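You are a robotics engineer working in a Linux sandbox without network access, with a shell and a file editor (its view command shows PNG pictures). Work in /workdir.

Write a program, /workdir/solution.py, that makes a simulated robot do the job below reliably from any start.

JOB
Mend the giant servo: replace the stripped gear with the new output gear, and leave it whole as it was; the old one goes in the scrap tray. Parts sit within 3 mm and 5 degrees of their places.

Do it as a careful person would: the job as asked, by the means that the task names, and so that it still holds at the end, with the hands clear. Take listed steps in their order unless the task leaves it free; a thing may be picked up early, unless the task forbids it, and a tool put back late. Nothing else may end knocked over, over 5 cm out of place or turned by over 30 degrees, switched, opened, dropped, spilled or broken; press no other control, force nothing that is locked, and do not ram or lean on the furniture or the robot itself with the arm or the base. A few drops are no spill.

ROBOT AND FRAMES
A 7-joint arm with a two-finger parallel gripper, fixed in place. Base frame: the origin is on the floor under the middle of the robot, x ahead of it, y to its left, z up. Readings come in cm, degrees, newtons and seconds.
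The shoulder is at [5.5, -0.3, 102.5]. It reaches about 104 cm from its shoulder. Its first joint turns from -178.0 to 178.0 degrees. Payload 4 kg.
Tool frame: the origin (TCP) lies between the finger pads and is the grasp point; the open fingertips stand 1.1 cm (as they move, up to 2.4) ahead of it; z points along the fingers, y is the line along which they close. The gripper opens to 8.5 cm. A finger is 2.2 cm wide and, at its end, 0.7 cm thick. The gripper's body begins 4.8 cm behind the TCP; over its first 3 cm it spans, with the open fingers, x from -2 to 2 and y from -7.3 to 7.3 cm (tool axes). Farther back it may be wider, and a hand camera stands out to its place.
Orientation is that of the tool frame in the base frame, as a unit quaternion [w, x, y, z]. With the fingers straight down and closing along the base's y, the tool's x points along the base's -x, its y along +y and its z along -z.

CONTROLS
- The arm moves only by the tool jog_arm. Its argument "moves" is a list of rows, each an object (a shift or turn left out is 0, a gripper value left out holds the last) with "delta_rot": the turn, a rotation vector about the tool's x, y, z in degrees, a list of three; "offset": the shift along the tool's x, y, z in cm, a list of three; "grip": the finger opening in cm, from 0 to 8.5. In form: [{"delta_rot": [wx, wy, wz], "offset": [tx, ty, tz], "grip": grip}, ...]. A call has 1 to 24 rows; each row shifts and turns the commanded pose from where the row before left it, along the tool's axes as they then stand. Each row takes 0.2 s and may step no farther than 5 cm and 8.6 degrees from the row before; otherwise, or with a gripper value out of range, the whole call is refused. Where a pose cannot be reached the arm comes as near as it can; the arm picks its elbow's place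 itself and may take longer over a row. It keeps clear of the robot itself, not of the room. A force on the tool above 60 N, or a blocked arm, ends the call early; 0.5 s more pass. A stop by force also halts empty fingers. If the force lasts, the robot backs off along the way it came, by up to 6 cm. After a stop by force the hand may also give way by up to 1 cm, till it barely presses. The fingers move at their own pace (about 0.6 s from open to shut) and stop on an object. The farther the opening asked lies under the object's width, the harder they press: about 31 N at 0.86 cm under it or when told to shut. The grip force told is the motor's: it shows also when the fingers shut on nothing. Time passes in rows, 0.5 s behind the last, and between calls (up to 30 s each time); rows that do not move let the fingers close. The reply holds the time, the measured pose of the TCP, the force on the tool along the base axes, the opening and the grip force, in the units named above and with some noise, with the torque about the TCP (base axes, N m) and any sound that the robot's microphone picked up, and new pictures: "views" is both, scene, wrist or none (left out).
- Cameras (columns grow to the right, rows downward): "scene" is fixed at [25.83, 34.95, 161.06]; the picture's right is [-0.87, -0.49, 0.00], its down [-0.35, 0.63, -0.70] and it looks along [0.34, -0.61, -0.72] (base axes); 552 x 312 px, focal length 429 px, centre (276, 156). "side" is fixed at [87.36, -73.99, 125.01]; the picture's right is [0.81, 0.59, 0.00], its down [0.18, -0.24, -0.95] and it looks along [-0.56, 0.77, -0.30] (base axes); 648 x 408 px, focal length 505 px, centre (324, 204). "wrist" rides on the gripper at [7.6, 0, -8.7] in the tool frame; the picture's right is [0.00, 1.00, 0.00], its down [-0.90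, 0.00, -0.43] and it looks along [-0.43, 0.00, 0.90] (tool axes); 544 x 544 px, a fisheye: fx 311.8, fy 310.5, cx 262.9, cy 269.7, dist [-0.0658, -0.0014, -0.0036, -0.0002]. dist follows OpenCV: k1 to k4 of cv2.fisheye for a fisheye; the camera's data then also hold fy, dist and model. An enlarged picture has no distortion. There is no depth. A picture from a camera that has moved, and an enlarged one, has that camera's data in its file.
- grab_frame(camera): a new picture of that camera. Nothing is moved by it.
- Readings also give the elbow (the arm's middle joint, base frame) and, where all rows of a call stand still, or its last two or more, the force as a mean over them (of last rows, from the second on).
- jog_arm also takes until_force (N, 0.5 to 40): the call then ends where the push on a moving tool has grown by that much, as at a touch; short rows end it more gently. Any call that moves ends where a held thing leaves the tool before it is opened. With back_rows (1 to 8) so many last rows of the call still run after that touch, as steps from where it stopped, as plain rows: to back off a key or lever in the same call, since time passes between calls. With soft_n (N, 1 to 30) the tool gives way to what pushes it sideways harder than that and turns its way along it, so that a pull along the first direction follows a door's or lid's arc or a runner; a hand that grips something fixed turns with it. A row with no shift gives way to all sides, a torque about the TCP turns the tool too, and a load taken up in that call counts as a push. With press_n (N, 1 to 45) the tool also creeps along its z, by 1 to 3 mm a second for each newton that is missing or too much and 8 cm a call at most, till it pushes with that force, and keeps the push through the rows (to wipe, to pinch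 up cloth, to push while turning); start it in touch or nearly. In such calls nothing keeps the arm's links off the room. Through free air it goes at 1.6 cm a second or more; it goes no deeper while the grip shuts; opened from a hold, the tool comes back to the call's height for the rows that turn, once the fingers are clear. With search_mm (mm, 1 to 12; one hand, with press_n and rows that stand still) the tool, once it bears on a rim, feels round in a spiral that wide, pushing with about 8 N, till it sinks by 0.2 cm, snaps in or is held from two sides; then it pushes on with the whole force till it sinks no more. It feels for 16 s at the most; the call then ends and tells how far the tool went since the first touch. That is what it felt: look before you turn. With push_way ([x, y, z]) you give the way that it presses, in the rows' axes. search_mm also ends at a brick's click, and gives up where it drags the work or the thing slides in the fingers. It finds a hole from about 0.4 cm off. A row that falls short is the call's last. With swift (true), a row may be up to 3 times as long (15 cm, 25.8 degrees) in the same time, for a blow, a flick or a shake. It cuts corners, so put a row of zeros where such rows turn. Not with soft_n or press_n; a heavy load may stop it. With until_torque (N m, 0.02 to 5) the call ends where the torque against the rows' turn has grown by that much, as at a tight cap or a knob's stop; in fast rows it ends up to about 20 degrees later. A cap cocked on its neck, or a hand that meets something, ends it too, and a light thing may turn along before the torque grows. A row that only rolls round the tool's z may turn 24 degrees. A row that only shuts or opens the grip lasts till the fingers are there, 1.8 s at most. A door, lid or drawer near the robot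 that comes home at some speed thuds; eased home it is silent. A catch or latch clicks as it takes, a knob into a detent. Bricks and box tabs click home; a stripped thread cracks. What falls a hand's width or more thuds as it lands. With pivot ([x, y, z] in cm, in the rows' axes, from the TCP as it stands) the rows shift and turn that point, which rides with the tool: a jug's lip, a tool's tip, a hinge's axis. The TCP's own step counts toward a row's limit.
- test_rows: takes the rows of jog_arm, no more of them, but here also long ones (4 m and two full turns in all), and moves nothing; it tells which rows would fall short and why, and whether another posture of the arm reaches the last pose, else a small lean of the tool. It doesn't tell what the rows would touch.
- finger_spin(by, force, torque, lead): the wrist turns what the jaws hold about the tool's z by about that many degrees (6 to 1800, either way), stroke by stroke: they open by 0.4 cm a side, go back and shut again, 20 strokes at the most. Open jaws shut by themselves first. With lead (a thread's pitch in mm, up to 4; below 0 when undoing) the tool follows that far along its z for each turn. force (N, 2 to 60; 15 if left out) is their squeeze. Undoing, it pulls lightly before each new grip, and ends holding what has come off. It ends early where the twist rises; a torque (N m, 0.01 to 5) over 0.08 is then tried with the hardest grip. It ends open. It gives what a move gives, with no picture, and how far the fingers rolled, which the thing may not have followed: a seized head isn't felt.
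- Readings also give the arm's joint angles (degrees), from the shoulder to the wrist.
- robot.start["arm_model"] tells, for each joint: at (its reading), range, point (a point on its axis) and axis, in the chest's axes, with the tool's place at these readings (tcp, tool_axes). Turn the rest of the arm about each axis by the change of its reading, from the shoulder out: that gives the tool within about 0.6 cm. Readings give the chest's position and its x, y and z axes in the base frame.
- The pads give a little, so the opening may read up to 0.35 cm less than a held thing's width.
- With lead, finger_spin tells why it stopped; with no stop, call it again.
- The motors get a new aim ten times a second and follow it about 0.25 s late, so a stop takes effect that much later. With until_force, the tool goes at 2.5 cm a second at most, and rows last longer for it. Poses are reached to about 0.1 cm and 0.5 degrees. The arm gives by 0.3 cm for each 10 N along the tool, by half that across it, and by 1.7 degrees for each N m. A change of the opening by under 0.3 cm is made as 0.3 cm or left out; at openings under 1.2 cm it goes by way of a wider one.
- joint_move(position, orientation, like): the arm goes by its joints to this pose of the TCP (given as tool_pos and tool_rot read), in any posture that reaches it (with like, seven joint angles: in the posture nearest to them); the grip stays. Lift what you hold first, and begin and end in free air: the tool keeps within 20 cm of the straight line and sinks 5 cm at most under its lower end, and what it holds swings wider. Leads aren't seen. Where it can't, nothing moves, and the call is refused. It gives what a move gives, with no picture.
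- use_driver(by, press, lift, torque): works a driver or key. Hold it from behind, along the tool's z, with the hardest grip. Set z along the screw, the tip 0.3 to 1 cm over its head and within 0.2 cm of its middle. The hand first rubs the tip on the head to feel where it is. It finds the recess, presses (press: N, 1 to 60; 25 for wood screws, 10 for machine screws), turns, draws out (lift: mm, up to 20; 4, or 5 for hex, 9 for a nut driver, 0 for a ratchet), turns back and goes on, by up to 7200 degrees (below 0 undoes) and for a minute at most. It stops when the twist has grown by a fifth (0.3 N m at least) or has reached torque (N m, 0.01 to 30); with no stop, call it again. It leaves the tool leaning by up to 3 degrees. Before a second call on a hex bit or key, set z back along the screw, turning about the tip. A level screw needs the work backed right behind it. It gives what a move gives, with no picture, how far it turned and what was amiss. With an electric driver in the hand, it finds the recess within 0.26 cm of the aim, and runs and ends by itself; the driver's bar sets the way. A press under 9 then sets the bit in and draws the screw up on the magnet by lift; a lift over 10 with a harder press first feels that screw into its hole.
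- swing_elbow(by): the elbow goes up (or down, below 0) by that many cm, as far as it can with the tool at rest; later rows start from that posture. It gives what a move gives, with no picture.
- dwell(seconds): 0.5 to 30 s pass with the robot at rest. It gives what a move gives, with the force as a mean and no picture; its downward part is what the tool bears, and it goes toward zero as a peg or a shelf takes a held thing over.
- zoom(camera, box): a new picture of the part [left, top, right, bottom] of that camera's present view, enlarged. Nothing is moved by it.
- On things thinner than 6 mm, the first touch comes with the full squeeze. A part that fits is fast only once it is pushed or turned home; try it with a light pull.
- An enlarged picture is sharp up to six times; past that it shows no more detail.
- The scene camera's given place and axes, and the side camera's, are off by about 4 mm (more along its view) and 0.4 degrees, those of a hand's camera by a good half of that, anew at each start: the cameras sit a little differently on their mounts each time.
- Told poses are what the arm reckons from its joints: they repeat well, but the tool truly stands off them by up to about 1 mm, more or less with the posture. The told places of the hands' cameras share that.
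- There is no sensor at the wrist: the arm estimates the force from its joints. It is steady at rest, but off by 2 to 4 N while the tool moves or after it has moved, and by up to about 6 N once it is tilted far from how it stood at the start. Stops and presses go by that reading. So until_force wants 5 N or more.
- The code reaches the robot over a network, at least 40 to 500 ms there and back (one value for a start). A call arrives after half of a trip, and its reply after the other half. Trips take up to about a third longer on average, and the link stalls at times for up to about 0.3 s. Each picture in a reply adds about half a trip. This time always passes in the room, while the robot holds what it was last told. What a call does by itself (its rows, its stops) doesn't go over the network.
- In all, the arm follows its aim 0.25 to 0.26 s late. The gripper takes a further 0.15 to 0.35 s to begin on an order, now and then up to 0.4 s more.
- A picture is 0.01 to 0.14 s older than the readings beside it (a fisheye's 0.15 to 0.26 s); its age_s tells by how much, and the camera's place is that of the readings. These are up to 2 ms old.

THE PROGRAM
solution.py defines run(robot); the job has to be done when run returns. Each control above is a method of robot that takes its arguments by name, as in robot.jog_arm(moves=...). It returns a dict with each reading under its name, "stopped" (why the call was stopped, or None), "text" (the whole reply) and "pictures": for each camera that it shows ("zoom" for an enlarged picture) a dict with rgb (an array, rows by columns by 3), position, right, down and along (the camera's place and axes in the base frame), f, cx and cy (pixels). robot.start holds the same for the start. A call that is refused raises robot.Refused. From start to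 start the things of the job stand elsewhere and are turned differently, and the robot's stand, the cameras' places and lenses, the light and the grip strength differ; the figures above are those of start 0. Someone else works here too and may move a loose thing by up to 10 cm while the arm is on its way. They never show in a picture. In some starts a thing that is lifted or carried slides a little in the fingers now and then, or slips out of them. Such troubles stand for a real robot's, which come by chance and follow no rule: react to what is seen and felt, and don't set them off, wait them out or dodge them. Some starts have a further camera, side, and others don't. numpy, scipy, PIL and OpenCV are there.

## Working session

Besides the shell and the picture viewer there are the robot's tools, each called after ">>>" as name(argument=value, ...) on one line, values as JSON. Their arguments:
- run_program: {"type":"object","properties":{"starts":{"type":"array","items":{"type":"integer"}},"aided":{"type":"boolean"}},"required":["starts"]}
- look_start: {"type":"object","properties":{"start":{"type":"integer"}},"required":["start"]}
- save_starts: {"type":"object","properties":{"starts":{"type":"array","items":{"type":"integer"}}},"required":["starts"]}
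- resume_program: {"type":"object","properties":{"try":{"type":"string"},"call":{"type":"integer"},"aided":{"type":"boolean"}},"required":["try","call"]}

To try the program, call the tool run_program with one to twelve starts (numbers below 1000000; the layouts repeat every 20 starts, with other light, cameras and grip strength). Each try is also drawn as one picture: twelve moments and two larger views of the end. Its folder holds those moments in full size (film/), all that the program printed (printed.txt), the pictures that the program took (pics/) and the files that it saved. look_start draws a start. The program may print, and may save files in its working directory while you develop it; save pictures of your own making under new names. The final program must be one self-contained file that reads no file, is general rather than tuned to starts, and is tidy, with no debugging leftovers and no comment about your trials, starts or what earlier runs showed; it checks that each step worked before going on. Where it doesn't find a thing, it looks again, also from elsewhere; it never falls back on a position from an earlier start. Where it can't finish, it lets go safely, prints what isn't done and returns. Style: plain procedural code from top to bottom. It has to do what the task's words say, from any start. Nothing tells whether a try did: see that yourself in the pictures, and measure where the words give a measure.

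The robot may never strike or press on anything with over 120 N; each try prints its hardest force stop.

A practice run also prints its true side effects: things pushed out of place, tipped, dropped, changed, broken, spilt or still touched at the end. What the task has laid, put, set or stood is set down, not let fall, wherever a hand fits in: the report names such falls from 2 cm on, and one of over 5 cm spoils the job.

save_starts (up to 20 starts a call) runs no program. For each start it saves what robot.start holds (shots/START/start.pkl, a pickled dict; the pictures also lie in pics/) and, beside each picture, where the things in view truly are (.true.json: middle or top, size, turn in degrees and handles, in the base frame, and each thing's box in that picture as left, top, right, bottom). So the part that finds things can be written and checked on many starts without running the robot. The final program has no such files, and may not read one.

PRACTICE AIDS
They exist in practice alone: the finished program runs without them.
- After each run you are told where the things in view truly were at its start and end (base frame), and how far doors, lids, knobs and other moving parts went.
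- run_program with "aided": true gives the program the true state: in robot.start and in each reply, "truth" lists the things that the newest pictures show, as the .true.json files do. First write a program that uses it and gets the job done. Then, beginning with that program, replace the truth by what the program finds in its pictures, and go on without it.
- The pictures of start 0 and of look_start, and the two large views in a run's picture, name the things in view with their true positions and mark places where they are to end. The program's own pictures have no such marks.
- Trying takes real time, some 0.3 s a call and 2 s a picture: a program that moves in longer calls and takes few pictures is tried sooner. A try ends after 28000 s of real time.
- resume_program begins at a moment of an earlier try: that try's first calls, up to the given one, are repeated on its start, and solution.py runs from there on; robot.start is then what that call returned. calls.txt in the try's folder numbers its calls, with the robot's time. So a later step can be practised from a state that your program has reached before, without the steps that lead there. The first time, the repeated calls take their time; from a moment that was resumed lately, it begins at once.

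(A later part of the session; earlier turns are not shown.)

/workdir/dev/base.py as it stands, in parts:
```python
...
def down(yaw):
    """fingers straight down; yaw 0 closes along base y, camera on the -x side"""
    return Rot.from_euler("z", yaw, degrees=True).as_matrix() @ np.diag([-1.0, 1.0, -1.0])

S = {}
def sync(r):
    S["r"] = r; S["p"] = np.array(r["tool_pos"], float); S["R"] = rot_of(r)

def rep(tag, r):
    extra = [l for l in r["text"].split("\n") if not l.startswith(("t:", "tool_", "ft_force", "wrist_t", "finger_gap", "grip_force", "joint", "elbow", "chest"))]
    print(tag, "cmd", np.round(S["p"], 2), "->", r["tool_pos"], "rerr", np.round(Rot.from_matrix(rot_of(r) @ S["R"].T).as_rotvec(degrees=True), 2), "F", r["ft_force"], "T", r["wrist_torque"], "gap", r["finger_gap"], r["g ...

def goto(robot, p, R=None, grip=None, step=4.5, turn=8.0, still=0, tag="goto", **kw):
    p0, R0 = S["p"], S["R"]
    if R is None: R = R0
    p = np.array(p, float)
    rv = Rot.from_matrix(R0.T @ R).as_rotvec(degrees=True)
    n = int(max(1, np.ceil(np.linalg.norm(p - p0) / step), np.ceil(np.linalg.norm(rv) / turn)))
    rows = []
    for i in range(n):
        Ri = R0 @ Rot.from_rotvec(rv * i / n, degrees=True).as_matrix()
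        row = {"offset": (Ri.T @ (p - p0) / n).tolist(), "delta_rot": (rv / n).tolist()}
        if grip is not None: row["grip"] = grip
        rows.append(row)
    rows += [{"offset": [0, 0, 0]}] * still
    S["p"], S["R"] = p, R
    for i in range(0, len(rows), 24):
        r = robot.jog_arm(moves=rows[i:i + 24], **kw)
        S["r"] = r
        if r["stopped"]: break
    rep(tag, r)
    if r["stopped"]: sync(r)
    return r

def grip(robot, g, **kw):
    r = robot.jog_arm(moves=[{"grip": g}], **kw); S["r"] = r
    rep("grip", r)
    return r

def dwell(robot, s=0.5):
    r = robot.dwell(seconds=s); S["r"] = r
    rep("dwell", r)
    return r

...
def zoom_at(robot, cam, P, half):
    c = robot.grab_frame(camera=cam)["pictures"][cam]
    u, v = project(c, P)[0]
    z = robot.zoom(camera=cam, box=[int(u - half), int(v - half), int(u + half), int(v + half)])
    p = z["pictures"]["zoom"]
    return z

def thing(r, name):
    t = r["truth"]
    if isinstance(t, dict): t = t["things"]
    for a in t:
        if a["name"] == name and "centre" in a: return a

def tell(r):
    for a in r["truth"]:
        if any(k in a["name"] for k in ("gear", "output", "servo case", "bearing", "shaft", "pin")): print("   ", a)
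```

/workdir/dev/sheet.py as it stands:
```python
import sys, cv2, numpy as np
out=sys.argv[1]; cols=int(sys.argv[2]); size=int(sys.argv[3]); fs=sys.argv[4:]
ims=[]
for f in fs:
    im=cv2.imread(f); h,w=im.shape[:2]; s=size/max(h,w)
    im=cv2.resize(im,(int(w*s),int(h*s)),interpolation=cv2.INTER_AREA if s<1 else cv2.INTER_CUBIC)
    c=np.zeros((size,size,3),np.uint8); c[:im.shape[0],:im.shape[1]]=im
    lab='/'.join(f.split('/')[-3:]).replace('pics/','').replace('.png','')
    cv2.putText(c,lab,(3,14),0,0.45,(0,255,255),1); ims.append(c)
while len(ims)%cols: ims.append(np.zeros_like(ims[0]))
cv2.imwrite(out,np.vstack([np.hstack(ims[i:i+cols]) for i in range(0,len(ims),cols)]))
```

View /workdir/dev/s.png

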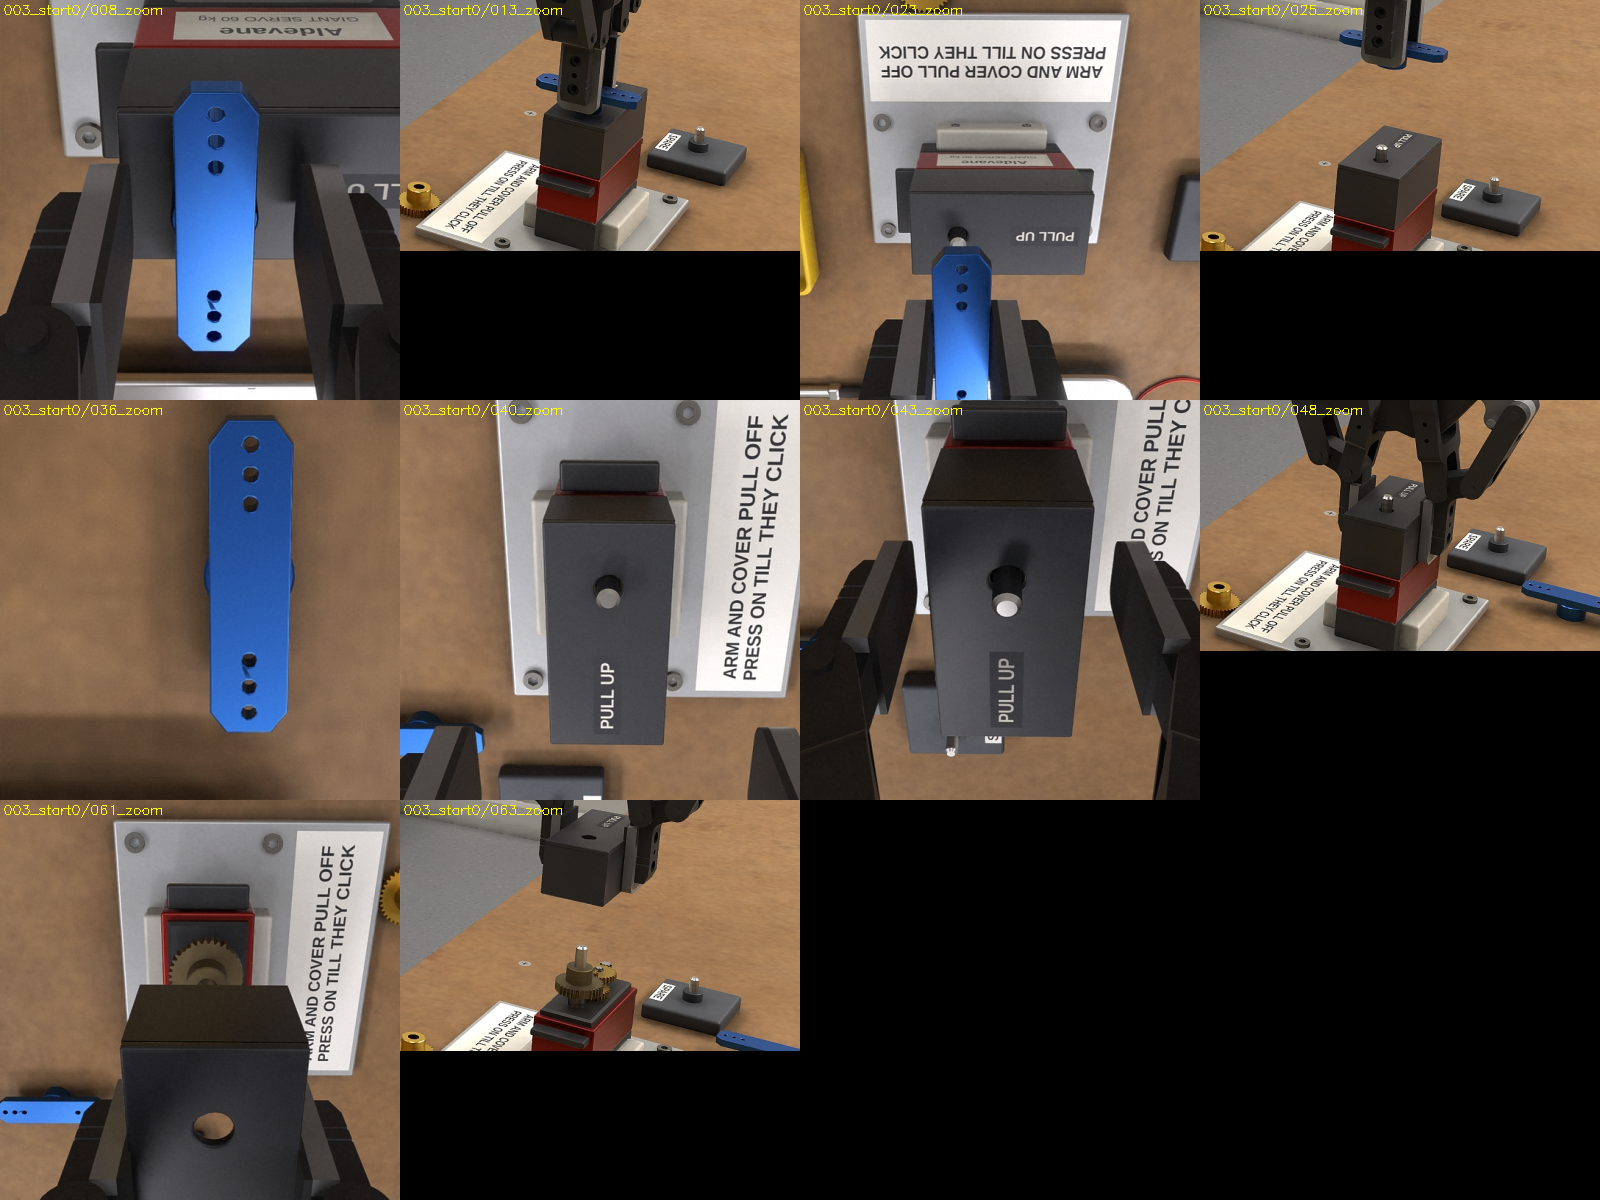

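View /workdir/dev/s2.png

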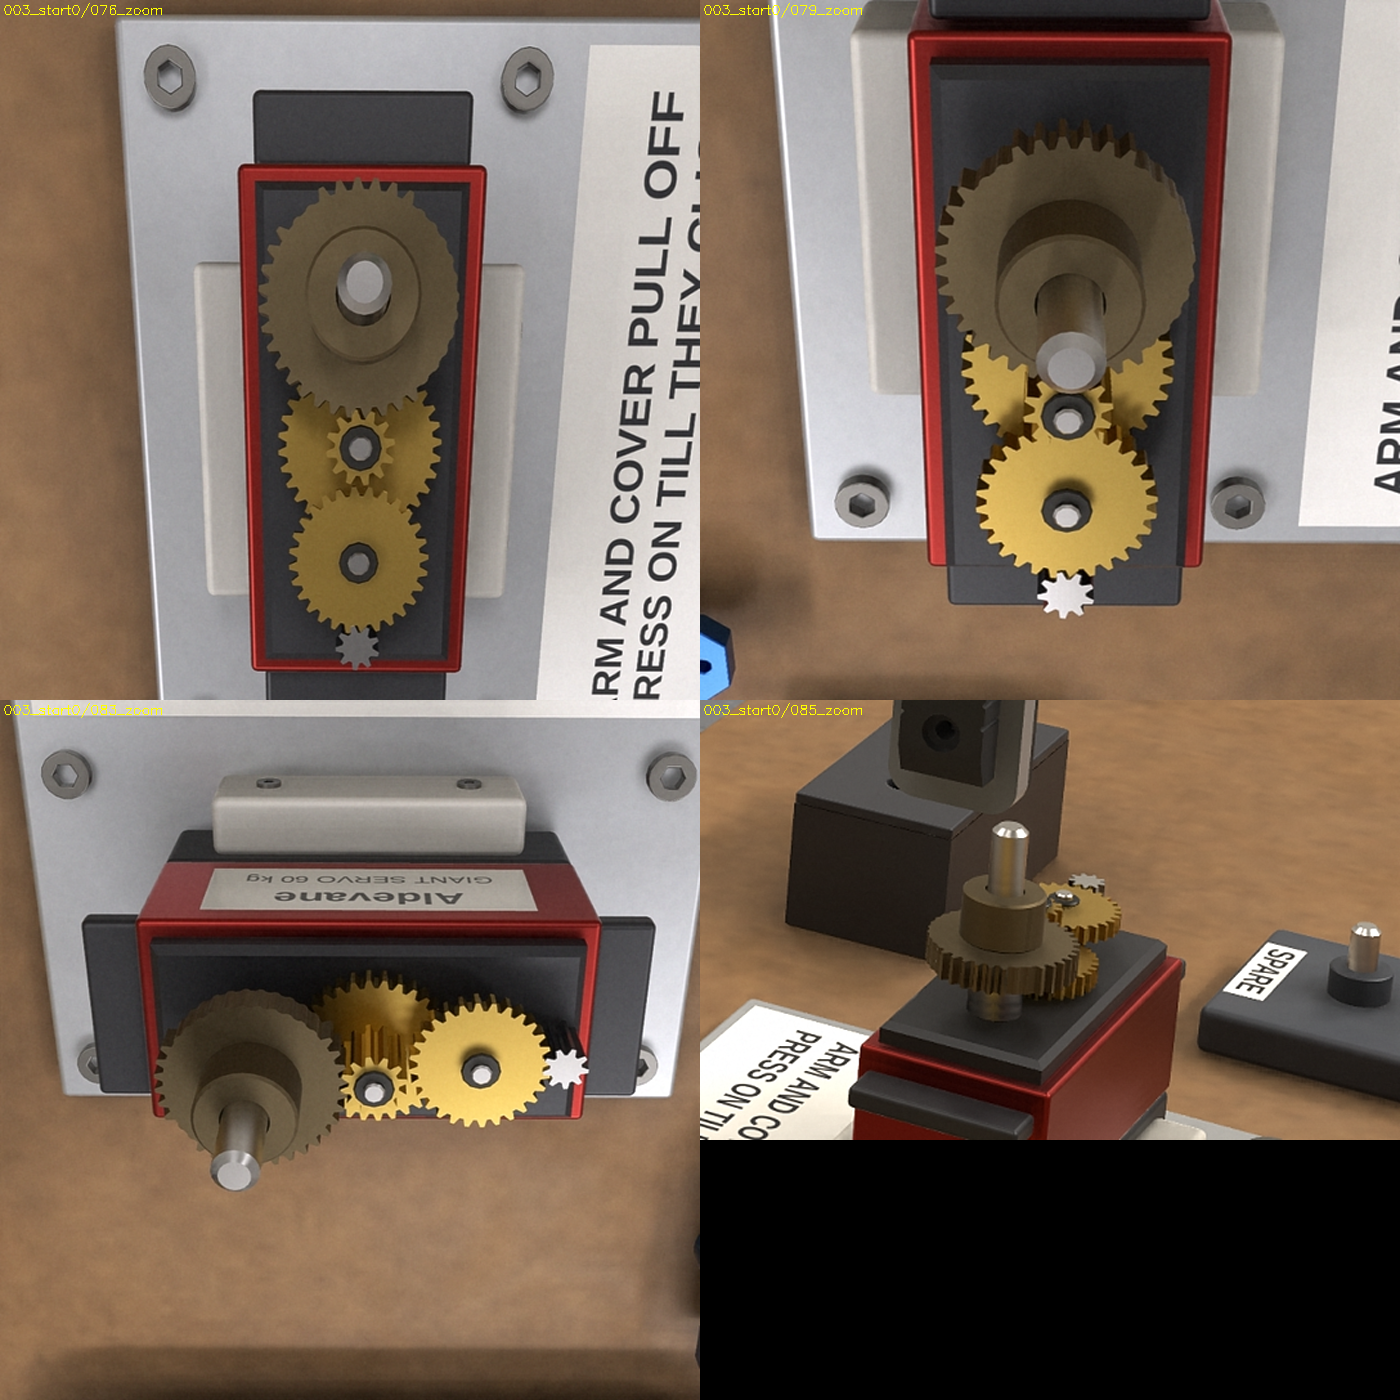

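```bash
cd /workdir; grep -E "stopped|out of reach" runs/003_start0/printed.txt | cut -c150-900; tail -12 runs/003_start0/calls.txt; python3 -c "
import pickle,json
for i in range(20):
    s=pickle.load(open(f'shots/{i}/start.pkl','rb'))
    w=s['pictures']['wrist']
    print(i,s['chest position'],s['chest axes'][0],s['joint angles'],w['f'],w['fy'],w['cx'],w['cy'],w['dist'], s['arm_model']['point'][1])
"
```

```text
 of reach, approached as far as the arm can: row 1 (row 1: joint 7 at its end (1 is at the shoulder); short by 1.1 cm and 0.0 degrees)']
 7: the force on the tool changed by as much as was asked; the commanded pose now lies on the row's line, as far along as the tool got ["stopped in row 7: the force on the tool changed by as much as was asked; the commanded pose now lies on the row's line, as far along as the tool got"]
ut of reach, approached as far as the arm can: row 7 (row 7: joint 7 at its end (1 is at the shoulder); short by 1.0 cm and 0.0 degrees)']
ow 8: the force on the tool changed by as much as was asked; the commanded pose now lies on the row's line, as far along as the tool got ["stopped in row 8: the force on the tool changed by as much as was asked; the commanded pose now lies on the row's line, as far along as the tool got"]
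62 62.3 s zoom
63 63.9 s jog_arm
64 64.0 s grab_frame
65 64.1 s zoom
66 65.5 s jog_arm
67 65.6 s grab_frame
68 65.7 s zoom
69 69.1 s jog_arm
70 69.2 s grab_frame
71 69.3 s zoom
72 69.4 s grab_frame
73 69.5 s zoom
0 [-0.01, 0.01, 102.49] [1.0, -0.0002, 0.0] [-57.9, 3.7, 0.3, 90.0, 0.0, 86.2, -121.9] 311.8 310.5 262.9 269.7 [-0.0658 -0.0014 -0.0036 -0.0002] [5.54, -0.29, 0.0]
1 [-0.01, -0.01, 102.5] [1.0, -0.0002, 0.0] [-114.2, -25.3, -73.2, 84.9, -24.7, 101.6, -142.7] 311.8 310.5 262.9 269.7 [-0.0658 -0.0014 -0.0036 -0.0002] [5.51, 0.22, 0.0]
2 [-0.01, -0.01, 102.49] [1.0, -0.0002, 0.0] [13.9, 1.3, -11.8, 88.1, 0.3, 90.6, 154.3] 311.8 310.5 262.9 269.7 [-0.0658 -0.0014 -0.0036 -0.0002] [6.13, -0.52, 0.0]
3 [-0.01, -0.0, 102.49] [1.0, -0.0002, 0.0] [112.8, -23.7, 72.2, 84.3, 23.1, 102.3, 143.0] 311.8 310.5 262.9 269.7 [-0.0658 -0.0014 -0.0036 -0.0002] [6.5, 0.21, 0.0]
4 [-0.01, -0.01, 102.48] [1.0, 0.0, 0.0] [-1.6, 13.1, 31.0, 80.5, -6.6, 88.3, -147.9] 311.8 310.5 262.9 269.7 [-0.0658 -0.0014 -0.0036 -0.0002] [5.98, -0.54, 0.0]
5 [0.02, -0.01, 102.49] [1.0, -0.0002, 0.0] [112.5, -32.3, 66.8, 89.2, 30.3, 102.9, 138.0] 311.8 310.5 262.9 269.7 [-0.0658 -0.0014 -0.0036 -0.0002] [6.5, 0.21, 0.0]
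6 [0.0, 0.01, 102.47] [1.0, -0.0002, 0.0] [-36.2, 22.4, -65.3, 79.0, 20.4, 91.1, 153.1] 311.8 310.5 262.9 269.7 [-0.0658 -0.0014 -0.0036 -0.0002] [5.68, -0.43, 0.0]
7 [-0.01, -0.01, 102.49] [1.0, 0.0, 0.0] [-54.6, 6.0, 22.2, 73.8, -2.3, 100.6, -103.8] 311.8 310.5 262.9 269.7 [-0.0658 -0.0014 -0.0036 -0.0002] [5.56, -0.31, 0.0]
8 [0.0, 0.0, 102.48] [1.0, 0.0, 0.0] [130.9, -23.3, 91.0, 78.4, 23.8, 100.2, 144.6] 311.8 310.5 262.9 269.7 [-0.0658 -0.0014 -0.0036 -0.0002] [6.41, 0.35, 0.0]
9 [-0.01, 0.02, 102.46] [1.0, -0.0002, 0.0] [118.6, -22.6, 73.5, 78.2, 22.6, 107.2, 140.6] 311.8 310.5 262.9 269.7 [-0.0658 -0.0014 -0.0036 -0.0002] [6.47, 0.26, 0.0]
10 [0.0, 0.0, 102.48] [1.0, 0.0, 0.0] [-18.2, 13.2, 21.4, 71.6, -4.8, 96.1, -141.5] 311.8 310.5 262.9 269.7 [-0.0658 -0.0014 -0.0036 -0.0002] [5.83, -0.51, 0.0]
11 [0.01, -0.0, 102.49] [1.0, -0.0002, 0.0] [4.4, 14.1, -25.3, 79.1, 6.0, 88.1, 150.7] 311.8 310.5 262.9 269.7 [-0.0658 -0.0014 -0.0036 -0.0002] [6.04, -0.54, 0.0]
12 [-0.0, 0.01, 102.49] [1.0, -0.0002, 0.0] [-27.8, 14.1, 23.7, 78.4, -5.6, 88.7, -129.1] 311.8 310.5 262.9 269.7 [-0.0658 -0.0014 -0.0036 -0.0002] [5.75, -0.48, 0.0]
13 [-0.0, 0.0, 102.46] [1.0, -0.0002, 0.0] [116.6, -22.1, 73.5, 83.4, 21.7, 102.2, 140.5] 311.8 310.5 262.9 269.7 [-0.0658 -0.0014 -0.0036 -0.0002] [6.48, 0.24, 0.0]
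14 [-0.01, -0.01, 102.49] [1.0, -0.0002, 0.0] [1.5, 15.5, -34.9, 78.6, 8.8, 88.5, 144.3] 311.8 310.5 262.9 269.7 [-0.0658 -0.0014 -0.0036 -0.0002] [6.01, -0.54, 0.0]
15 [0.0, 0.01, 102.47] [1.0, -0.0002, 0.0] [-25.3, 13.9, 24.1, 78.6, -5.6, 88.6, -130.9] 311.8 310.5 262.9 269.7 [-0.0658 -0.0014 -0.0036 -0.0002] [5.77, -0.49, 0.0]
16 [0.01, 0.0, 102.47] [1.0, 0.0, 0.0] [20.6, 1.7, -11.5, 88.6, 0.4, 89.7, 148.0] 311.8 310.5 262.9 269.7 [-0.0658 -0.0014 -0.0036 -0.0002] [6.19, -0.5, 0.0]
17 [-0.0, 0.01, 102.48] [1.0, 0.0, 0.0] [-21.7, 2.8, 22.1, 73.3, -1.1, 104.0, -136.3] 311.8 310.5 262.9 269.7 [-0.0658 -0.0014 -0.0036 -0.0002] [5.8, -0.5, 0.0]
18 [-0.0, -0.0, 102.49] [1.0, -0.0002, 0.0] [32.1, 13.5, -7.0, 78.5, 1.6, 88.1, 140.9] 311.8 310.5 262.9 269.7 [-0.0658 -0.0014 -0.0036 -0.0002] [6.29, -0.46, 0.0]
19 [-0.0, 0.01, 102.47] [1.0, 0.0, 0.0] [42.3, 3.4, -0.6, 72.9, 0.0, 103.7, 137.2] 311.8 310.5 262.9 269.7 [-0.0658 -0.0014 -0.0036 -0.0002] [6.36, -0.4, 0.0]
```

```bash
cd /workdir; python3 - <<'EOF'
s=open('dev/base.py').read()
s=s.replace('''    if r["stopped"]: sync(r)
    return r
''','''    if r["stopped"]:
        d = (p - p0) / (np.linalg.norm(p - p0) + 1e-9)
        S["p"] = p0 + d * ((np.array(r["tool_pos"]) - p0) @ d)
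    return r
''')
s=s.replace('''r["t"], r["stopped"], extra)''','''r["t"], (r["stopped"] or "")[:20], [e[:150] for e in extra if not e.startswith(("mean", "stopped in"))])''')
open('dev/base.py','w').write(s)
EOF
cat dev/base.py > solution.py; cat >> solution.py <<'EOF'

def run(robot):
    sync(robot.start)
    S["R"] = down(0)
    sh = np.array([64, -4.1, 0])
    goto(robot, sh + [0, 0, 100], down(90), grip=2.6, still=2)
    p = S["p"].copy()
    for ax in range(2):
        for sg in (1, -1):
            for k in range(6):
                p[ax] += 0.03 * sg
                goto(robot, p, tag="small")
    for k in range(8):
        p[2] -= 0.25
        goto(robot, p, tag="down")
    goto(robot, sh + [0, 0, 95.45], step=0.5, still=2)
    zoom_at(robot, "wrist", sh + [0, 0, 94], 50)
    grip(robot, 0); dwell(robot)
    zoom_at(robot, "wrist", sh + [0, 0, 94], 50)
    zoom_at(robot, "side", sh + [0, 0, 94], 25)
    for k in range(6):
        goto(robot, S["p"] + [0, 0, 0.25], still=2)
    goto(robot, S["p"] + [0, 0, 2], step=1)
    zoom_at(robot, "wrist", sh + [0, 0, 95], 50)
    tell(zoom_at(robot, "side", sh + [0, 0, 95], 25))
    goto(robot, [66.5, -16, 99])
    goto(robot, [66.5, -16, 90.5], step=2)
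    goto(robot, [66.5, -16, 88], step=0.2, until_force=6)
    grip(robot, 2.6)
    goto(robot, [66.5, -16, 99], step=2)
    tell(zoom_at(robot, "wrist", [66.5, -16, 87], 90))
    goto(robot, sh + [0, 0, 99], still=2)
    zoom_at(robot, "wrist", sh + [0, 1.6, 93], 60)
    goto(robot, [55.1, -5.6, 99])
    goto(robot, [55.1, -5.6, 89.15], step=1.5, still=2)
    zoom_at(robot, "wrist", [55.1, -5.6, 87], 45)
    grip(robot, 0); dwell(robot)
    goto(robot, [55.1, -5.6, 99], step=2)
    goto(robot, sh + [0, 0, 99], still=2)
    goto(robot, sh + [0, 0, 98.3], step=0.3, still=2)
    tell(zoom_at(robot, "wrist", sh + [0, 0, 95], 45))
    zoom_at(robot, "side", sh + [0, 0, 95], 25)
    goto(robot, sh + [0, 0, 94.9], step=0.2, until_force=6)
    tell(zoom_at(robot, "wrist", sh + [0, 0, 94], 45))
    zoom_at(robot, "side", sh + [0, 0, 94], 25)
EOF
```

```text
(no output)
```

>>> resume_program(try="003_start0", call=69, aided=true)

```text
start 0: the program ran to its end; ended at 136 s after 81 calls; force stops 0; side effects: giant gear is still touched; picture: runs/004_start0/film.png
truly, at the start (base frame, cm): output gear middle [55.1, -5.6, 86.7], turned 136.0 degrees; gear cover middle [64.0, -2.5, 92.5], turned -90.0 degrees; output arm middle [64.0, -4.1, 94.7], turned -90.0 degrees; scrap tray top [66.5, -16.0, 86.4], turned -90.0 degrees; vice screw bar middle [42.5, -33.0, 90.6], turned to 0.0 degrees (shut 0.0, open -200.0); vice jaw middle [50.0, -33.0, 93.0], slid to 0.0 (shut 0.0, open 8.0)
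truly, at the end (base frame, cm): output gear middle [64.0, -4.1, 93.0], turned 136.0 degrees; gear cover middle [56.8, 11.9, 87.5], turned -90.0 degrees; output arm middle [72.1, 5.6, 86.6], turned -90.0 degrees; stripped gear middle [66.5, -16.0, 87.1], turned -90.0 degrees; scrap tray top [66.5, -16.0, 86.4], turned -90.0 degrees; scrap tray middle [66.5, -16.0, 87.0], turned -90.0 degrees; spare part peg middle [66.5, 10.0, 87.2], turned -90.0 degrees; bench scale tare button middle [78.9, -7.0, 87.9], slid to -0.0 (shut 0.0, open 0.2); flux brush middle [78.8, -16.5, 86.4], turned 90.0 degrees; bench scale middle [87.5, -1.5, 86.9], turned -90.0 degrees; test servo lead middle [81.4, 11.8, 86.1]; green splitter board middle [85.0, -16.0, 86.7], turned -90.0 degrees; servo horn middle [81.9, 18.8, 90.1], turned to 20.0 degrees (shut -62.0, open 62.0); soldering iron middle [87.7, -26.0, 90.3], turned -90.0 degrees; black test servo middle [81.5, 20.0, 87.9], turned -90.0 degrees; test servo plug middle [88.3, 12.5, 86.1], turned -37.0 degrees
truly, parts that move: vice screw bar turns from 0 (shut) to -200 (open) degrees: 0 at the start, 0 to 0 on the way, 0 at the end; vice jaw slides from 0 (shut) to 80 (open) mm: 0 at the start, 0 to 0 on the way, 0 at the end; bench scale tare button slides from 0 (shut) to 2 (open) mm: -0 at the start, -0 to -0 on the way, -0 at the end; servo horn turns from -62 (shut) to 62 (open) degrees: 20 at the start, 20 to 20 on the way, 20 at the end; tester knob turns from -120 (shut) to 120 (open) degrees: -0 at the start, -0 to -0 on the way, -0 at the end; tester switch turns from -12 (shut) to 12 (open) degrees: -12 at the start, -12 to -12 on the way, -12 at the end; aileron trim knob turns from -90 (shut) to 90 (open) degrees: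 -0 at the start, -0 to -0 on the way, -0 at the end
16.0, 87.1], 'size': [2.4, 2.4, 1.4], 'yaw': -90.0, 'tilt': 0, 'foot_top_z': [86.4, 87.8]}
goto cmd [64.  -4.1 99. ] -> [63.98, -4.12, 99.03] rerr [-0.08 -0.24  0.08] F [-0.9, 0.7, -0.2] T [-0.19, -0.37, 0.01] gap 2.59 0.1 t 120.2  []
goto cmd [55.1 -5.6 99. ] -> [55.06, -5.58, 98.96] rerr [-0.   -0.49  0.16] F [0.0, -0.2, 1.0] T [0.04, -0.13, 0.12] gap 2.59 0.1 t 121.5  []
goto cmd [55.1  -5.6  89.15] -> [55.07, -5.63, 89.08] rerr [-0.08 -0.24  0.16] F [-1.8, 1.0, 0.1] T [-0.27, -0.43, 0.19] gap 2.59 0.0 t 124.0  []
grip cmd [55.1  -5.6  89.15] -> [55.07, -5.62, 89.1] rerr [-0.08 -0.24  0.16] F [-1.8, 1.0, 0.0] T [-0.27, -0.47, 0.18] gap 1.41 31.0 t 125.4  []
dwell cmd [55.1  -5.6  89.15] -> [55.07, -5.62, 89.1] rerr [-0.08 -0.24  0.16] F [-1.8, 1.0, 0.0] T [-0.29, -0.46, 0.2] gap 1.41 30.9 t 126.5  []
goto cmd [55.1 -5.6 99. ] -> [55.1, -5.58, 99.03] rerr [-0.08 -0.24  0.16] F [-1.5, -0.2, -0.8] T [0.2, -0.38, 0.06] gap 1.41 30.8 t 128.0  []
goto cmd [64.  -4.1 99. ] -> [63.94, -4.11, 98.92] rerr [-0.08 -0.24  0.16] F [0.3, 0.1, -0.4] T [-0.04, -0.18, 0.07] gap 1.41 31.3 t 129.6  []
goto cmd [64.  -4.1 98.3] -> [64.0, -4.13, 98.25] rerr [-0.08 -0.24  0.16] F [-0.9, -0.1, -0.2] T [-0.09, -0.34, -0.17] gap 1.41 31.0 t 131.2  []
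    {'name': 'output gear', 'centre': [64.0, -4.1, 95.9], 'size': [2.4, 2.4, 1.4], 'yaw': 136.0, 'tilt': 0, 'foot_top_z': [95.2, 96.6]}
    {'name': 'gear cover', 'centre': [56.8, 11.9, 87.5], 'size': [6.8, 3.4, 3.0], 'yaw': -90.0, 'tilt': 0, 'foot_top_z': [86.0, 89.1]}
    {'name': 'output arm', 'centre': [72.1, 5.6, 86.6], 'size': [1.6, 5.6, 1.3], 'yaw': -90.0, 'tilt': 0, 'foot_top_z': [86.0, 87.3]}
    {'name': 'stripped gear', 'centre': [66.5, -16.0, 87.1], 'size': [2.4, 2.4, 1.4], 'yaw': -90.0, 'tilt': 0, 'foot_top_z': [86.4, 87.8]}
goto cmd [64.  -4.1 94.9] -> [64.02, -4.13, 95.4] rerr [-0.08 -0.24  0.16] F [-1.3, -0.1, 2.6] T [-0.13, -0.26, 0.05] gap 1.41 30.9 t 135.7 stopped in row 17: t []
    {'name': 'output gear', 'centre': [64.0, -4.1, 93.0], 'size': [2.4, 2.4, 1.4], 'yaw': 136.0, 'tilt': 0, 'foot_top_z': [92.3, 93.7]}
    {'name': 'gear cover', 'centre': [56.8, 11.9, 87.5], 'size': [6.8, 3.4, 3.0], 'yaw': -90.0, 'tilt': 0, 'foot_top_z': [86.0, 89.1]}
    {'name': 'output arm', 'centre': [72.1, 5.6, 86.6], 'size': [1.6, 5.6, 1.3], 'yaw': -90.0, 'tilt': 0, 'foot_top_z': [86.0, 87.3]}
    {'name': 'stripped gear', 'centre': [66.5, -16.0, 87.1], 'size': [2.4, 2.4, 1.4], 'yaw': -90.0, 'tilt': 0, 'foot_top_z': [86.4, 87.8]}
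```

```bash
cd /workdir; grep -v "^    {" runs/004_start0/printed.txt | sed 's/ T \[[^]]*\]//' | cut -c1-170 | head -50; P=runs/004_start0/pics; ls $P/*zoom.png | wc -l; python3 dev/sheet.py dev/s.png 4 400 $(ls $P/*zoom.png)
```

```text
goto cmd [ 64.   -4.1 100. ] -> [64.01, -4.07, 100.02] rerr [ 0.24 -0.08  0.16] F [-1.1, 0.8, 0.3] gap 2.64 0.2 t 72.5  []
small cmd [ 64.03  -4.1  100.  ] -> [64.01, -4.07, 99.99] rerr [ 0.24 -0.08  0.08] F [-1.1, 0.7, 0.2] gap 2.64 0.2 t 73.2  []
small cmd [ 64.06  -4.1  100.  ] -> [64.01, -4.07, 100.0] rerr [ 0.24 -0.08  0.08] F [-1.2, 0.9, 0.2] gap 2.64 0.0 t 74.0  []
small cmd [ 64.09  -4.1  100.  ] -> [64.06, -4.16, 100.0] rerr [ 0.24 -0.08  0.08] F [-0.7, 0.9, 0.3] gap 2.64 0.0 t 74.8  []
small cmd [ 64.12  -4.1  100.  ] -> [64.05, -4.16, 99.99] rerr [ 0.24 -0.08  0.08] F [-0.7, 0.9, 0.5] gap 2.64 0.1 t 75.5  []
small cmd [ 64.15  -4.1  100.  ] -> [64.13, -4.13, 100.01] rerr [ 0.24 -0.08  0.08] F [-1.4, 0.5, 0.3] gap 2.64 0.0 t 76.3  []
small cmd [ 64.18  -4.1  100.  ] -> [64.13, -4.13, 100.01] rerr [ 0.24 -0.08  0.08] F [-1.3, 0.6, 0.4] gap 2.64 0.1 t 77.1  []
small cmd [ 64.15  -4.1  100.  ] -> [64.13, -4.13, 100.02] rerr [ 0.24 -0.08  0.08] F [-1.3, 0.5, 0.3] gap 2.64 0.1 t 77.9  []
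small cmd [ 64.12  -4.1  100.  ] -> [64.13, -4.13, 100.01] rerr [ 0.24 -0.08  0.08] F [-1.3, 0.4, 0.4] gap 2.64 0.0 t 78.6  []
small cmd [ 64.09  -4.1  100.  ] -> [64.05, -4.18, 100.02] rerr [ 0.24 -0.08  0.08] F [-1.3, 0.1, 0.3] gap 2.64 0.1 t 79.4  []
small cmd [ 64.06  -4.1  100.  ] -> [64.05, -4.18, 100.02] rerr [ 0.24 -0.08  0.08] F [-1.4, 0.1, 0.3] gap 2.64 0.1 t 80.2  []
small cmd [ 64.03  -4.1  100.  ] -> [64.05, -4.18, 100.01] rerr [ 0.24 -0.08  0.08] F [-1.3, 0.1, 0.4] gap 2.64 0.0 t 80.9  []
small cmd [ 64.   -4.1 100. ] -> [64.05, -4.18, 100.02] rerr [ 0.24 -0.08  0.08] F [-1.3, 0.1, 0.3] gap 2.64 0.0 t 81.7  []
small cmd [ 64.    -4.07 100.  ] -> [64.01, -4.06, 100.0] rerr [ 0.24 -0.08  0.08] F [-0.7, 0.8, 0.6] gap 2.64 0.1 t 82.5  []
small cmd [ 64.    -4.04 100.  ] -> [64.01, -4.06, 100.0] rerr [ 0.24 -0.08  0.08] F [-0.7, 0.7, 0.5] gap 2.64 0.1 t 83.2  []
small cmd [ 64.    -4.01 100.  ] -> [64.01, -4.06, 100.0] rerr [ 0.24 -0.08  0.08] F [-0.8, 0.8, 0.6] gap 2.64 0.1 t 84.0  []
small cmd [ 64.    -3.98 100.  ] -> [63.95, -3.97, 100.02] rerr [ 0.24 -0.08  0.08] F [-1.1, 1.1, 0.0] gap 2.64 0.1 t 84.8  []
small cmd [ 64.    -3.95 100.  ] -> [63.95, -3.97, 100.03] rerr [ 0.24 -0.08  0.08] F [-1.0, 1.1, 0.0] gap 2.64 0.2 t 85.5  []
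small cmd [ 64.    -3.92 100.  ] -> [63.95, -3.98, 100.02] rerr [ 0.24 -0.08  0.08] F [-1.0, 0.9, 0.1] gap 2.64 0.0 t 86.3  []
small cmd [ 64.    -3.95 100.  ] -> [63.95, -3.97, 100.02] rerr [ 0.24 -0.08  0.08] F [-1.2, 1.1, 0.1] gap 2.64 0.0 t 87.1  []
small cmd [ 64.    -3.98 100.  ] -> [63.95, -3.97, 100.02] rerr [ 0.24 -0.08  0.08] F [-1.1, 1.0, -0.1] gap 2.64 0.1 t 87.8  []
small cmd [ 64.    -4.01 100.  ] -> [64.01, -4.1, 100.04] rerr [ 0.24 -0.08  0.08] F [-0.7, 1.1, 0.1] gap 2.64 0.0 t 88.6  []
small cmd [ 64.    -4.04 100.  ] -> [64.01, -4.08, 100.02] rerr [ 0.24 -0.08  0.08] F [-0.6, 1.0, 0.1] gap 2.64 0.1 t 89.4  []
small cmd [ 64.    -4.07 100.  ] -> [64.01, -4.08, 100.03] rerr [ 0.24 -0.08  0.08] F [-0.7, 1.0, 0.1] gap 2.64 0.2 t 90.1  []
small cmd [ 64.   -4.1 100. ] -> [64.01, -4.08, 100.03] rerr [ 0.24 -0.08  0.08] F [-0.7, 1.1, 0.2] gap 2.64 0.1 t 90.9  []
down cmd [64.   -4.1  99.75] -> [64.04, -4.07, 99.78] rerr [ 0.24 -0.08  0.16] F [0.3, 1.2, -0.6] gap 2.64 0.0 t 91.7  []
down cmd [64.  -4.1 99.5] -> [64.02, -4.09, 99.56] rerr [ 0.24 -0.08  0.16] F [-0.9, 1.4, 0.2] gap 2.64 0.1 t 92.4  []
down cmd [64.   -4.1  99.25] -> [64.03, -4.11, 99.3] rerr [ 0.24 -0.08  0.16] F [-0.4, 0.6, -0.3] gap 2.64 0.1 t 93.2  []
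down cmd [64.  -4.1 99. ] -> [64.0, -4.12, 99.04] rerr [ 0.24 -0.08  0.16] F [0.0, 0.4, -0.2] gap 2.64 0.1 t 94.0  []
down cmd [64.   -4.1  98.75] -> [64.02, -4.11, 98.8] rerr [ 0.24 -0.08  0.16] F [-1.0, -0.8, 1.0] gap 2.64 0.0 t 94.7  []
down cmd [64.  -4.1 98.5] -> [64.05, -4.14, 98.56] rerr [ 0.24 -0.08  0.16] F [-1.4, -0.8, -0.1] gap 2.64 0.2 t 95.5  []
down cmd [64.   -4.1  98.25] -> [63.97, -4.08, 98.28] rerr [ 0.24 -0.08  0.08] F [0.2, -0.7, 0.3] gap 2.64 0.0 t 96.3  []
down cmd [64.  -4.1 98. ] -> [64.03, -4.15, 98.02] rerr [ 0.24 -0.08  0.08] F [0.5, 0.4, 0.6] gap 2.64 0.0 t 97.0  []
goto cmd [64.   -4.1  95.45] -> [63.99, -4.1, 95.49] rerr [ 0.24 -0.08  0.08] F [0.0, -1.1, -0.1] gap 2.64 0.2 t 99.2  []
grip cmd [64.   -4.1  95.45] -> [63.99, -4.11, 95.5] rerr [ 0.24 -0.08  0.08] F [0.1, -1.1, 0.0] gap 1.41 30.2 t 100.6  []
dwell cmd [64.   -4.1  95.45] -> [63.99, -4.11, 95.5] rerr [ 0.24 -0.08  0.08] F [0.0, -1.2, -0.2] gap 1.41 30.6 t 101.7  []
goto cmd [64.  -4.1 95.7] -> [63.99, -4.14, 95.79] rerr [ 0.24 -0.08  0.08] F [-0.4, -0.4, -0.1] gap 1.41 31.0 t 103.3  []
goto cmd [64.   -4.1  95.95] -> [63.99, -4.13, 95.98] rerr [ 0.24 -0.08  0.08] F [-0.6, -0.5, -1.0] gap 1.41 30.8 t 104.4  []
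goto cmd [64.  -4.1 96.2] -> [63.99, -4.12, 96.25] rerr [ 0.24 -0.08  0.08] F [-0.5, 0.0, -0.6] gap 1.41 30.8 t 105.6  []
goto cmd [64.   -4.1  96.45] -> [63.98, -4.13, 96.53] rerr [ 0.24 -0.08  0.08] F [0.2, -0.3, -0.1] gap 1.41 30.9 t 106.8  []
goto cmd [64.  -4.1 96.7] -> [63.97, -4.15, 96.74] rerr [ 0.24 -0.08  0.08] F [0.2, -0.2, -0.5] gap 1.41 31.3 t 107.9  []
goto cmd [64.   -4.1  96.95] -> [63.98, -4.12, 97.04] rerr [ 0.24 -0.08  0.08] F [0.3, -0.2, 0.0] gap 1.41 30.9 t 109.1  []
goto cmd [64.   -4.1  98.95] -> [64.03, -4.14, 99.02] rerr [ 0.24 -0.08  0.08] F [-0.2, -1.7, 0.1] gap 1.41 30.3 t 110.1  []
goto cmd [ 66.5 -16.   99. ] -> [66.46, -16.08, 99.02] rerr [ 0.08 -0.08  0.16] F [-1.6, -0.9, -1.0] gap 1.41 31.0 t 111.8  []
goto cmd [ 66.5 -16.   90.5] -> [66.43, -16.05, 90.56] rerr [-0.08 -0.24  0.08] F [0.2, -1.1, 0.4] gap 1.41 30.6 t 113.4  []
goto cmd [ 66.5 -16.   88. ] -> [66.53, -16.02, 89.59] rerr [-0.08 -0.24  0.08] F [-0.7, -0.6, 0.0] gap 1.41 31.1 t 115.8 stopped in row 9: th []
grip cmd [ 66.5  -16.    89.59] -> [66.53, -16.02, 89.58] rerr [-0.08 -0.24  0.08] F [-0.2, -0.5, -0.8] gap 2.59 0.0 t 116.8  []
goto cmd [ 66.5 -16.   99. ] -> [66.41, -16.04, 98.98] rerr [-0.08 -0.24  0.08] F [-0.4, 0.5, 0.2] gap 2.59 0.0 t 118.4  []
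goto cmd [64.  -4.1 99. ] -> [63.98, -4.12, 99.03] rerr [-0.08 -0.24  0.08] F [-0.9, 0.7, -0.2] gap 2.59 0.1 t 120.2  []
goto cmd [55.1 -5.6 99. ] -> [55.06, -5.58, 98.96] rerr [-0.   -0.49  0.16] F [0.0, -0.2, 1.0] gap 2.59 0.1 t 121.5  []
12
```

View /workdir/dev/s.png

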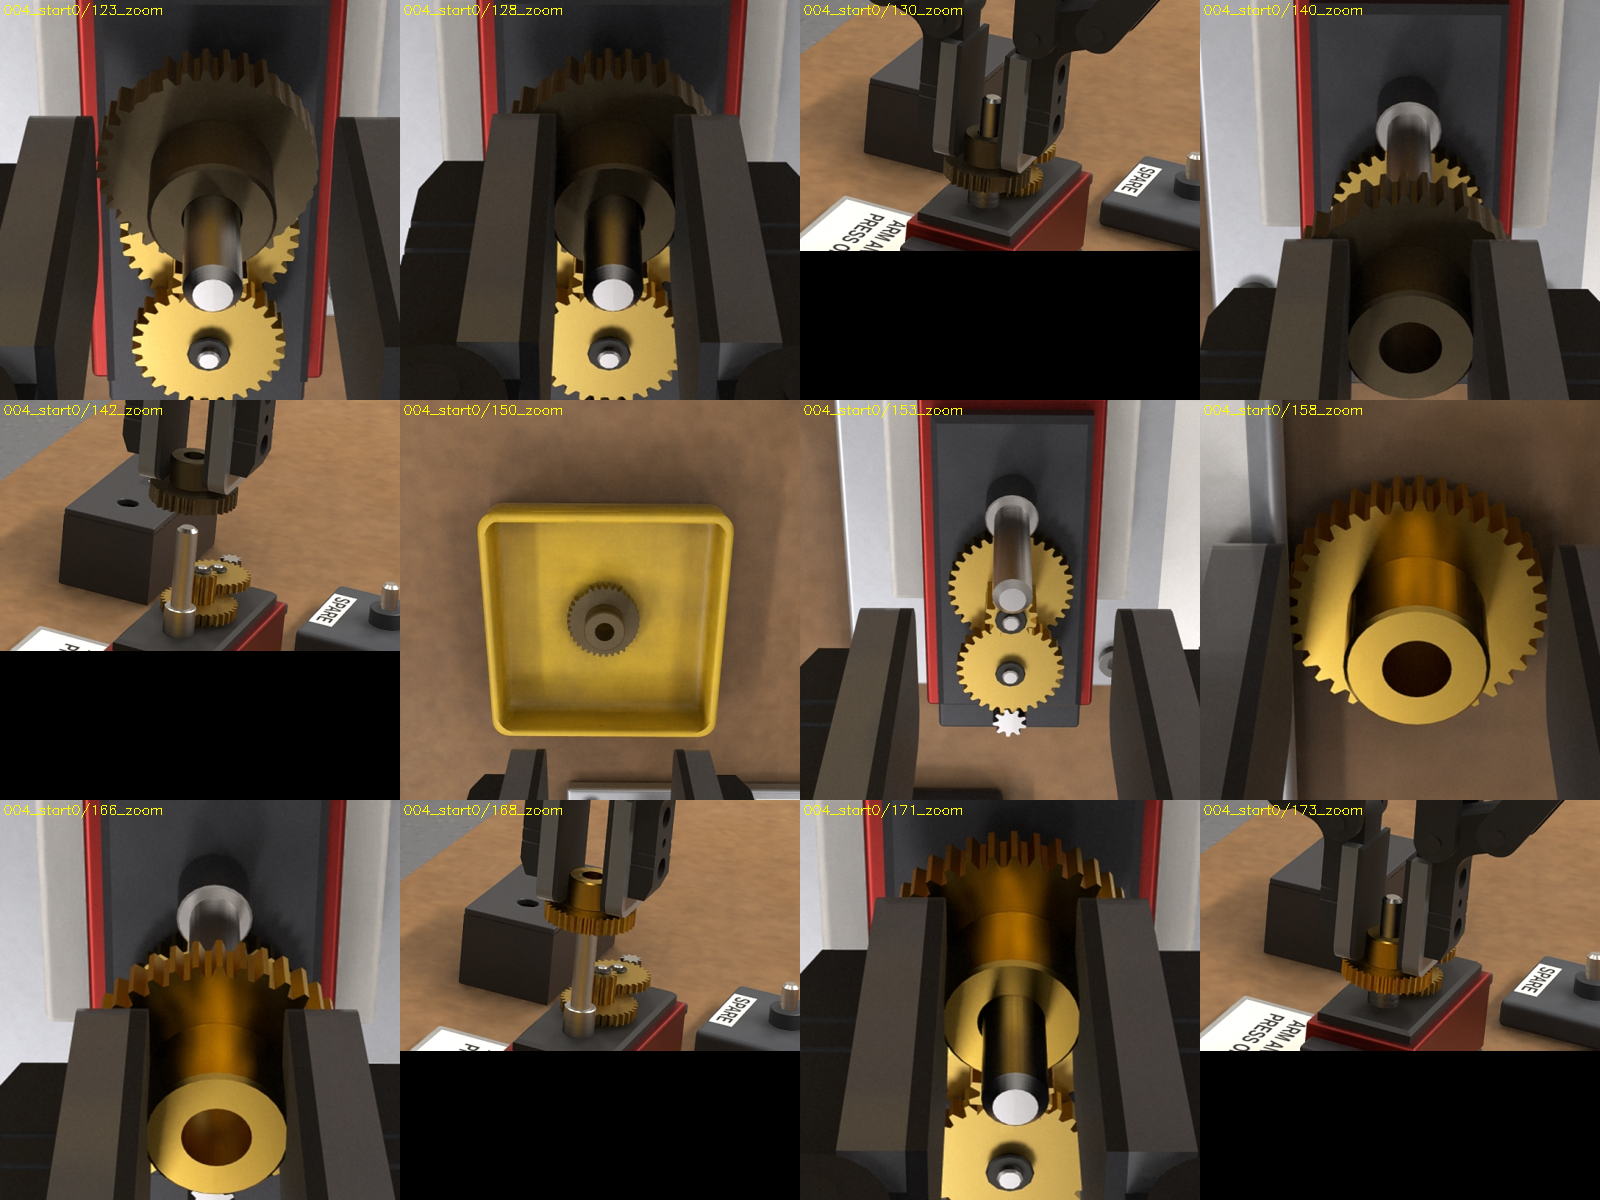

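```bash
cd /workdir; tail -3 runs/004_start0/calls.txt; cat dev/base.py > solution.py; cat >> solution.py <<'EOF'

def run(robot):
    sync(robot.start)
    S["R"] = down(90); S["p"] = np.array([64, -4.1, 95.4])
    sh = np.array([64, -4.1, 0])
    def show(n):
        r = robot.grab_frame(camera="side"); a = thing(r, n); print("     ", a and (a["centre"], a["yaw"], a["tilt"]))
    for off in ([0.1, 0], [0, 0.1], [0, 0.15], [-0.15, 0], [0, -0.2], [0.25, 0]):
        goto(robot, sh + [0, 0, 98.4], step=1, tag="up")
        goto(robot, sh + [off[0], off[1], 98.3], still=1, tag="hover")
        goto(robot, sh + [off[0], off[1], 94.9], step=0.2, until_force=6, tag="  ins")
        show("output gear")
    goto(robot, sh + [0, 0, 98.4], step=1, tag="up")
    goto(robot, sh + [0, 0, 94.9], step=0.2, until_force=6, tag="  ins")
    grip(robot, 2.6)
    goto(robot, sh + [0, 0, 100], step=1, tag="up")
    show("output gear")
    goto(robot, [56.8, 11.9, 100], grip=5.5)
    goto(robot, [56.8, 11.9, 89.4], step=2, still=1)
    grip(robot, 0)
    goto(robot, [56.8, 11.9, 100], step=2)
    cv = np.array([64, -2.5, 0])
    goto(robot, cv + [0, 0, 100], still=1)
    show("gear cover")
    for off in ([0, 0], [0.1, 0], [0, 0.1], [0, 0.15], [-0.15, 0], [0, -0.2], [0.25, 0]):
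        goto(robot, cv + [off[0], off[1], 99], still=1, tag="hover")
        goto(robot, cv + [off[0], off[1], 93.5], step=0.2, until_force=6, tag="  ins")
        show("gear cover")
        goto(robot, cv + [0, 0, 99], step=1, tag="up")
    goto(robot, cv + [0, 0, 93.5], step=0.2, until_force=6, tag="  ins")
    for k in range(8):
        goto(robot, S["p"] - [0, 0, 0.12], still=1, tag="press")
    show("gear cover")
    goto(robot, S["p"] + [0, 0, 0.9], still=1, tag="ease")
    grip(robot, 5.5)
    goto(robot, cv + [0, 0, 100], step=2)
    goto(robot, [72.1, 5.6, 100], down(180), grip=3)
    goto(robot, [72.1, 5.6, 88.85], step=2, still=1)
    grip(robot, 0)
    goto(robot, [72.1, 5.6, 100], step=2)
    goto(robot, sh + [0, 0, 100], still=1)
    show("output arm")
    for off in ([0, 0], [0.1, 0], [0, 0.1], [0, 0.15], [-0.15, 0], [0, -0.2], [0.25, 0]):
        goto(robot, sh + [off[0], off[1], 98.5], still=1, tag="hover")
        goto(robot, sh + [off[0], off[1], 96], step=0.2, until_force=6, tag="  ins")
        show("output arm")
        goto(robot, sh + [0, 0, 98.5], step=1, tag="up")
    goto(robot, sh + [0, 0, 96], step=0.2, until_force=6, tag="  ins")
    for k in range(8):
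        goto(robot, S["p"] - [0, 0, 0.12], still=1, tag="press")
    show("output arm")
    goto(robot, S["p"] + [0, 0, 0.9], still=1, tag="ease")
    grip(robot, 3)
    goto(robot, sh + [0, 0, 104], step=2)
    show("output arm")
EOF
```

```text
148 135.8 s zoom
149 135.9 s grab_frame
150 136.0 s zoom
```

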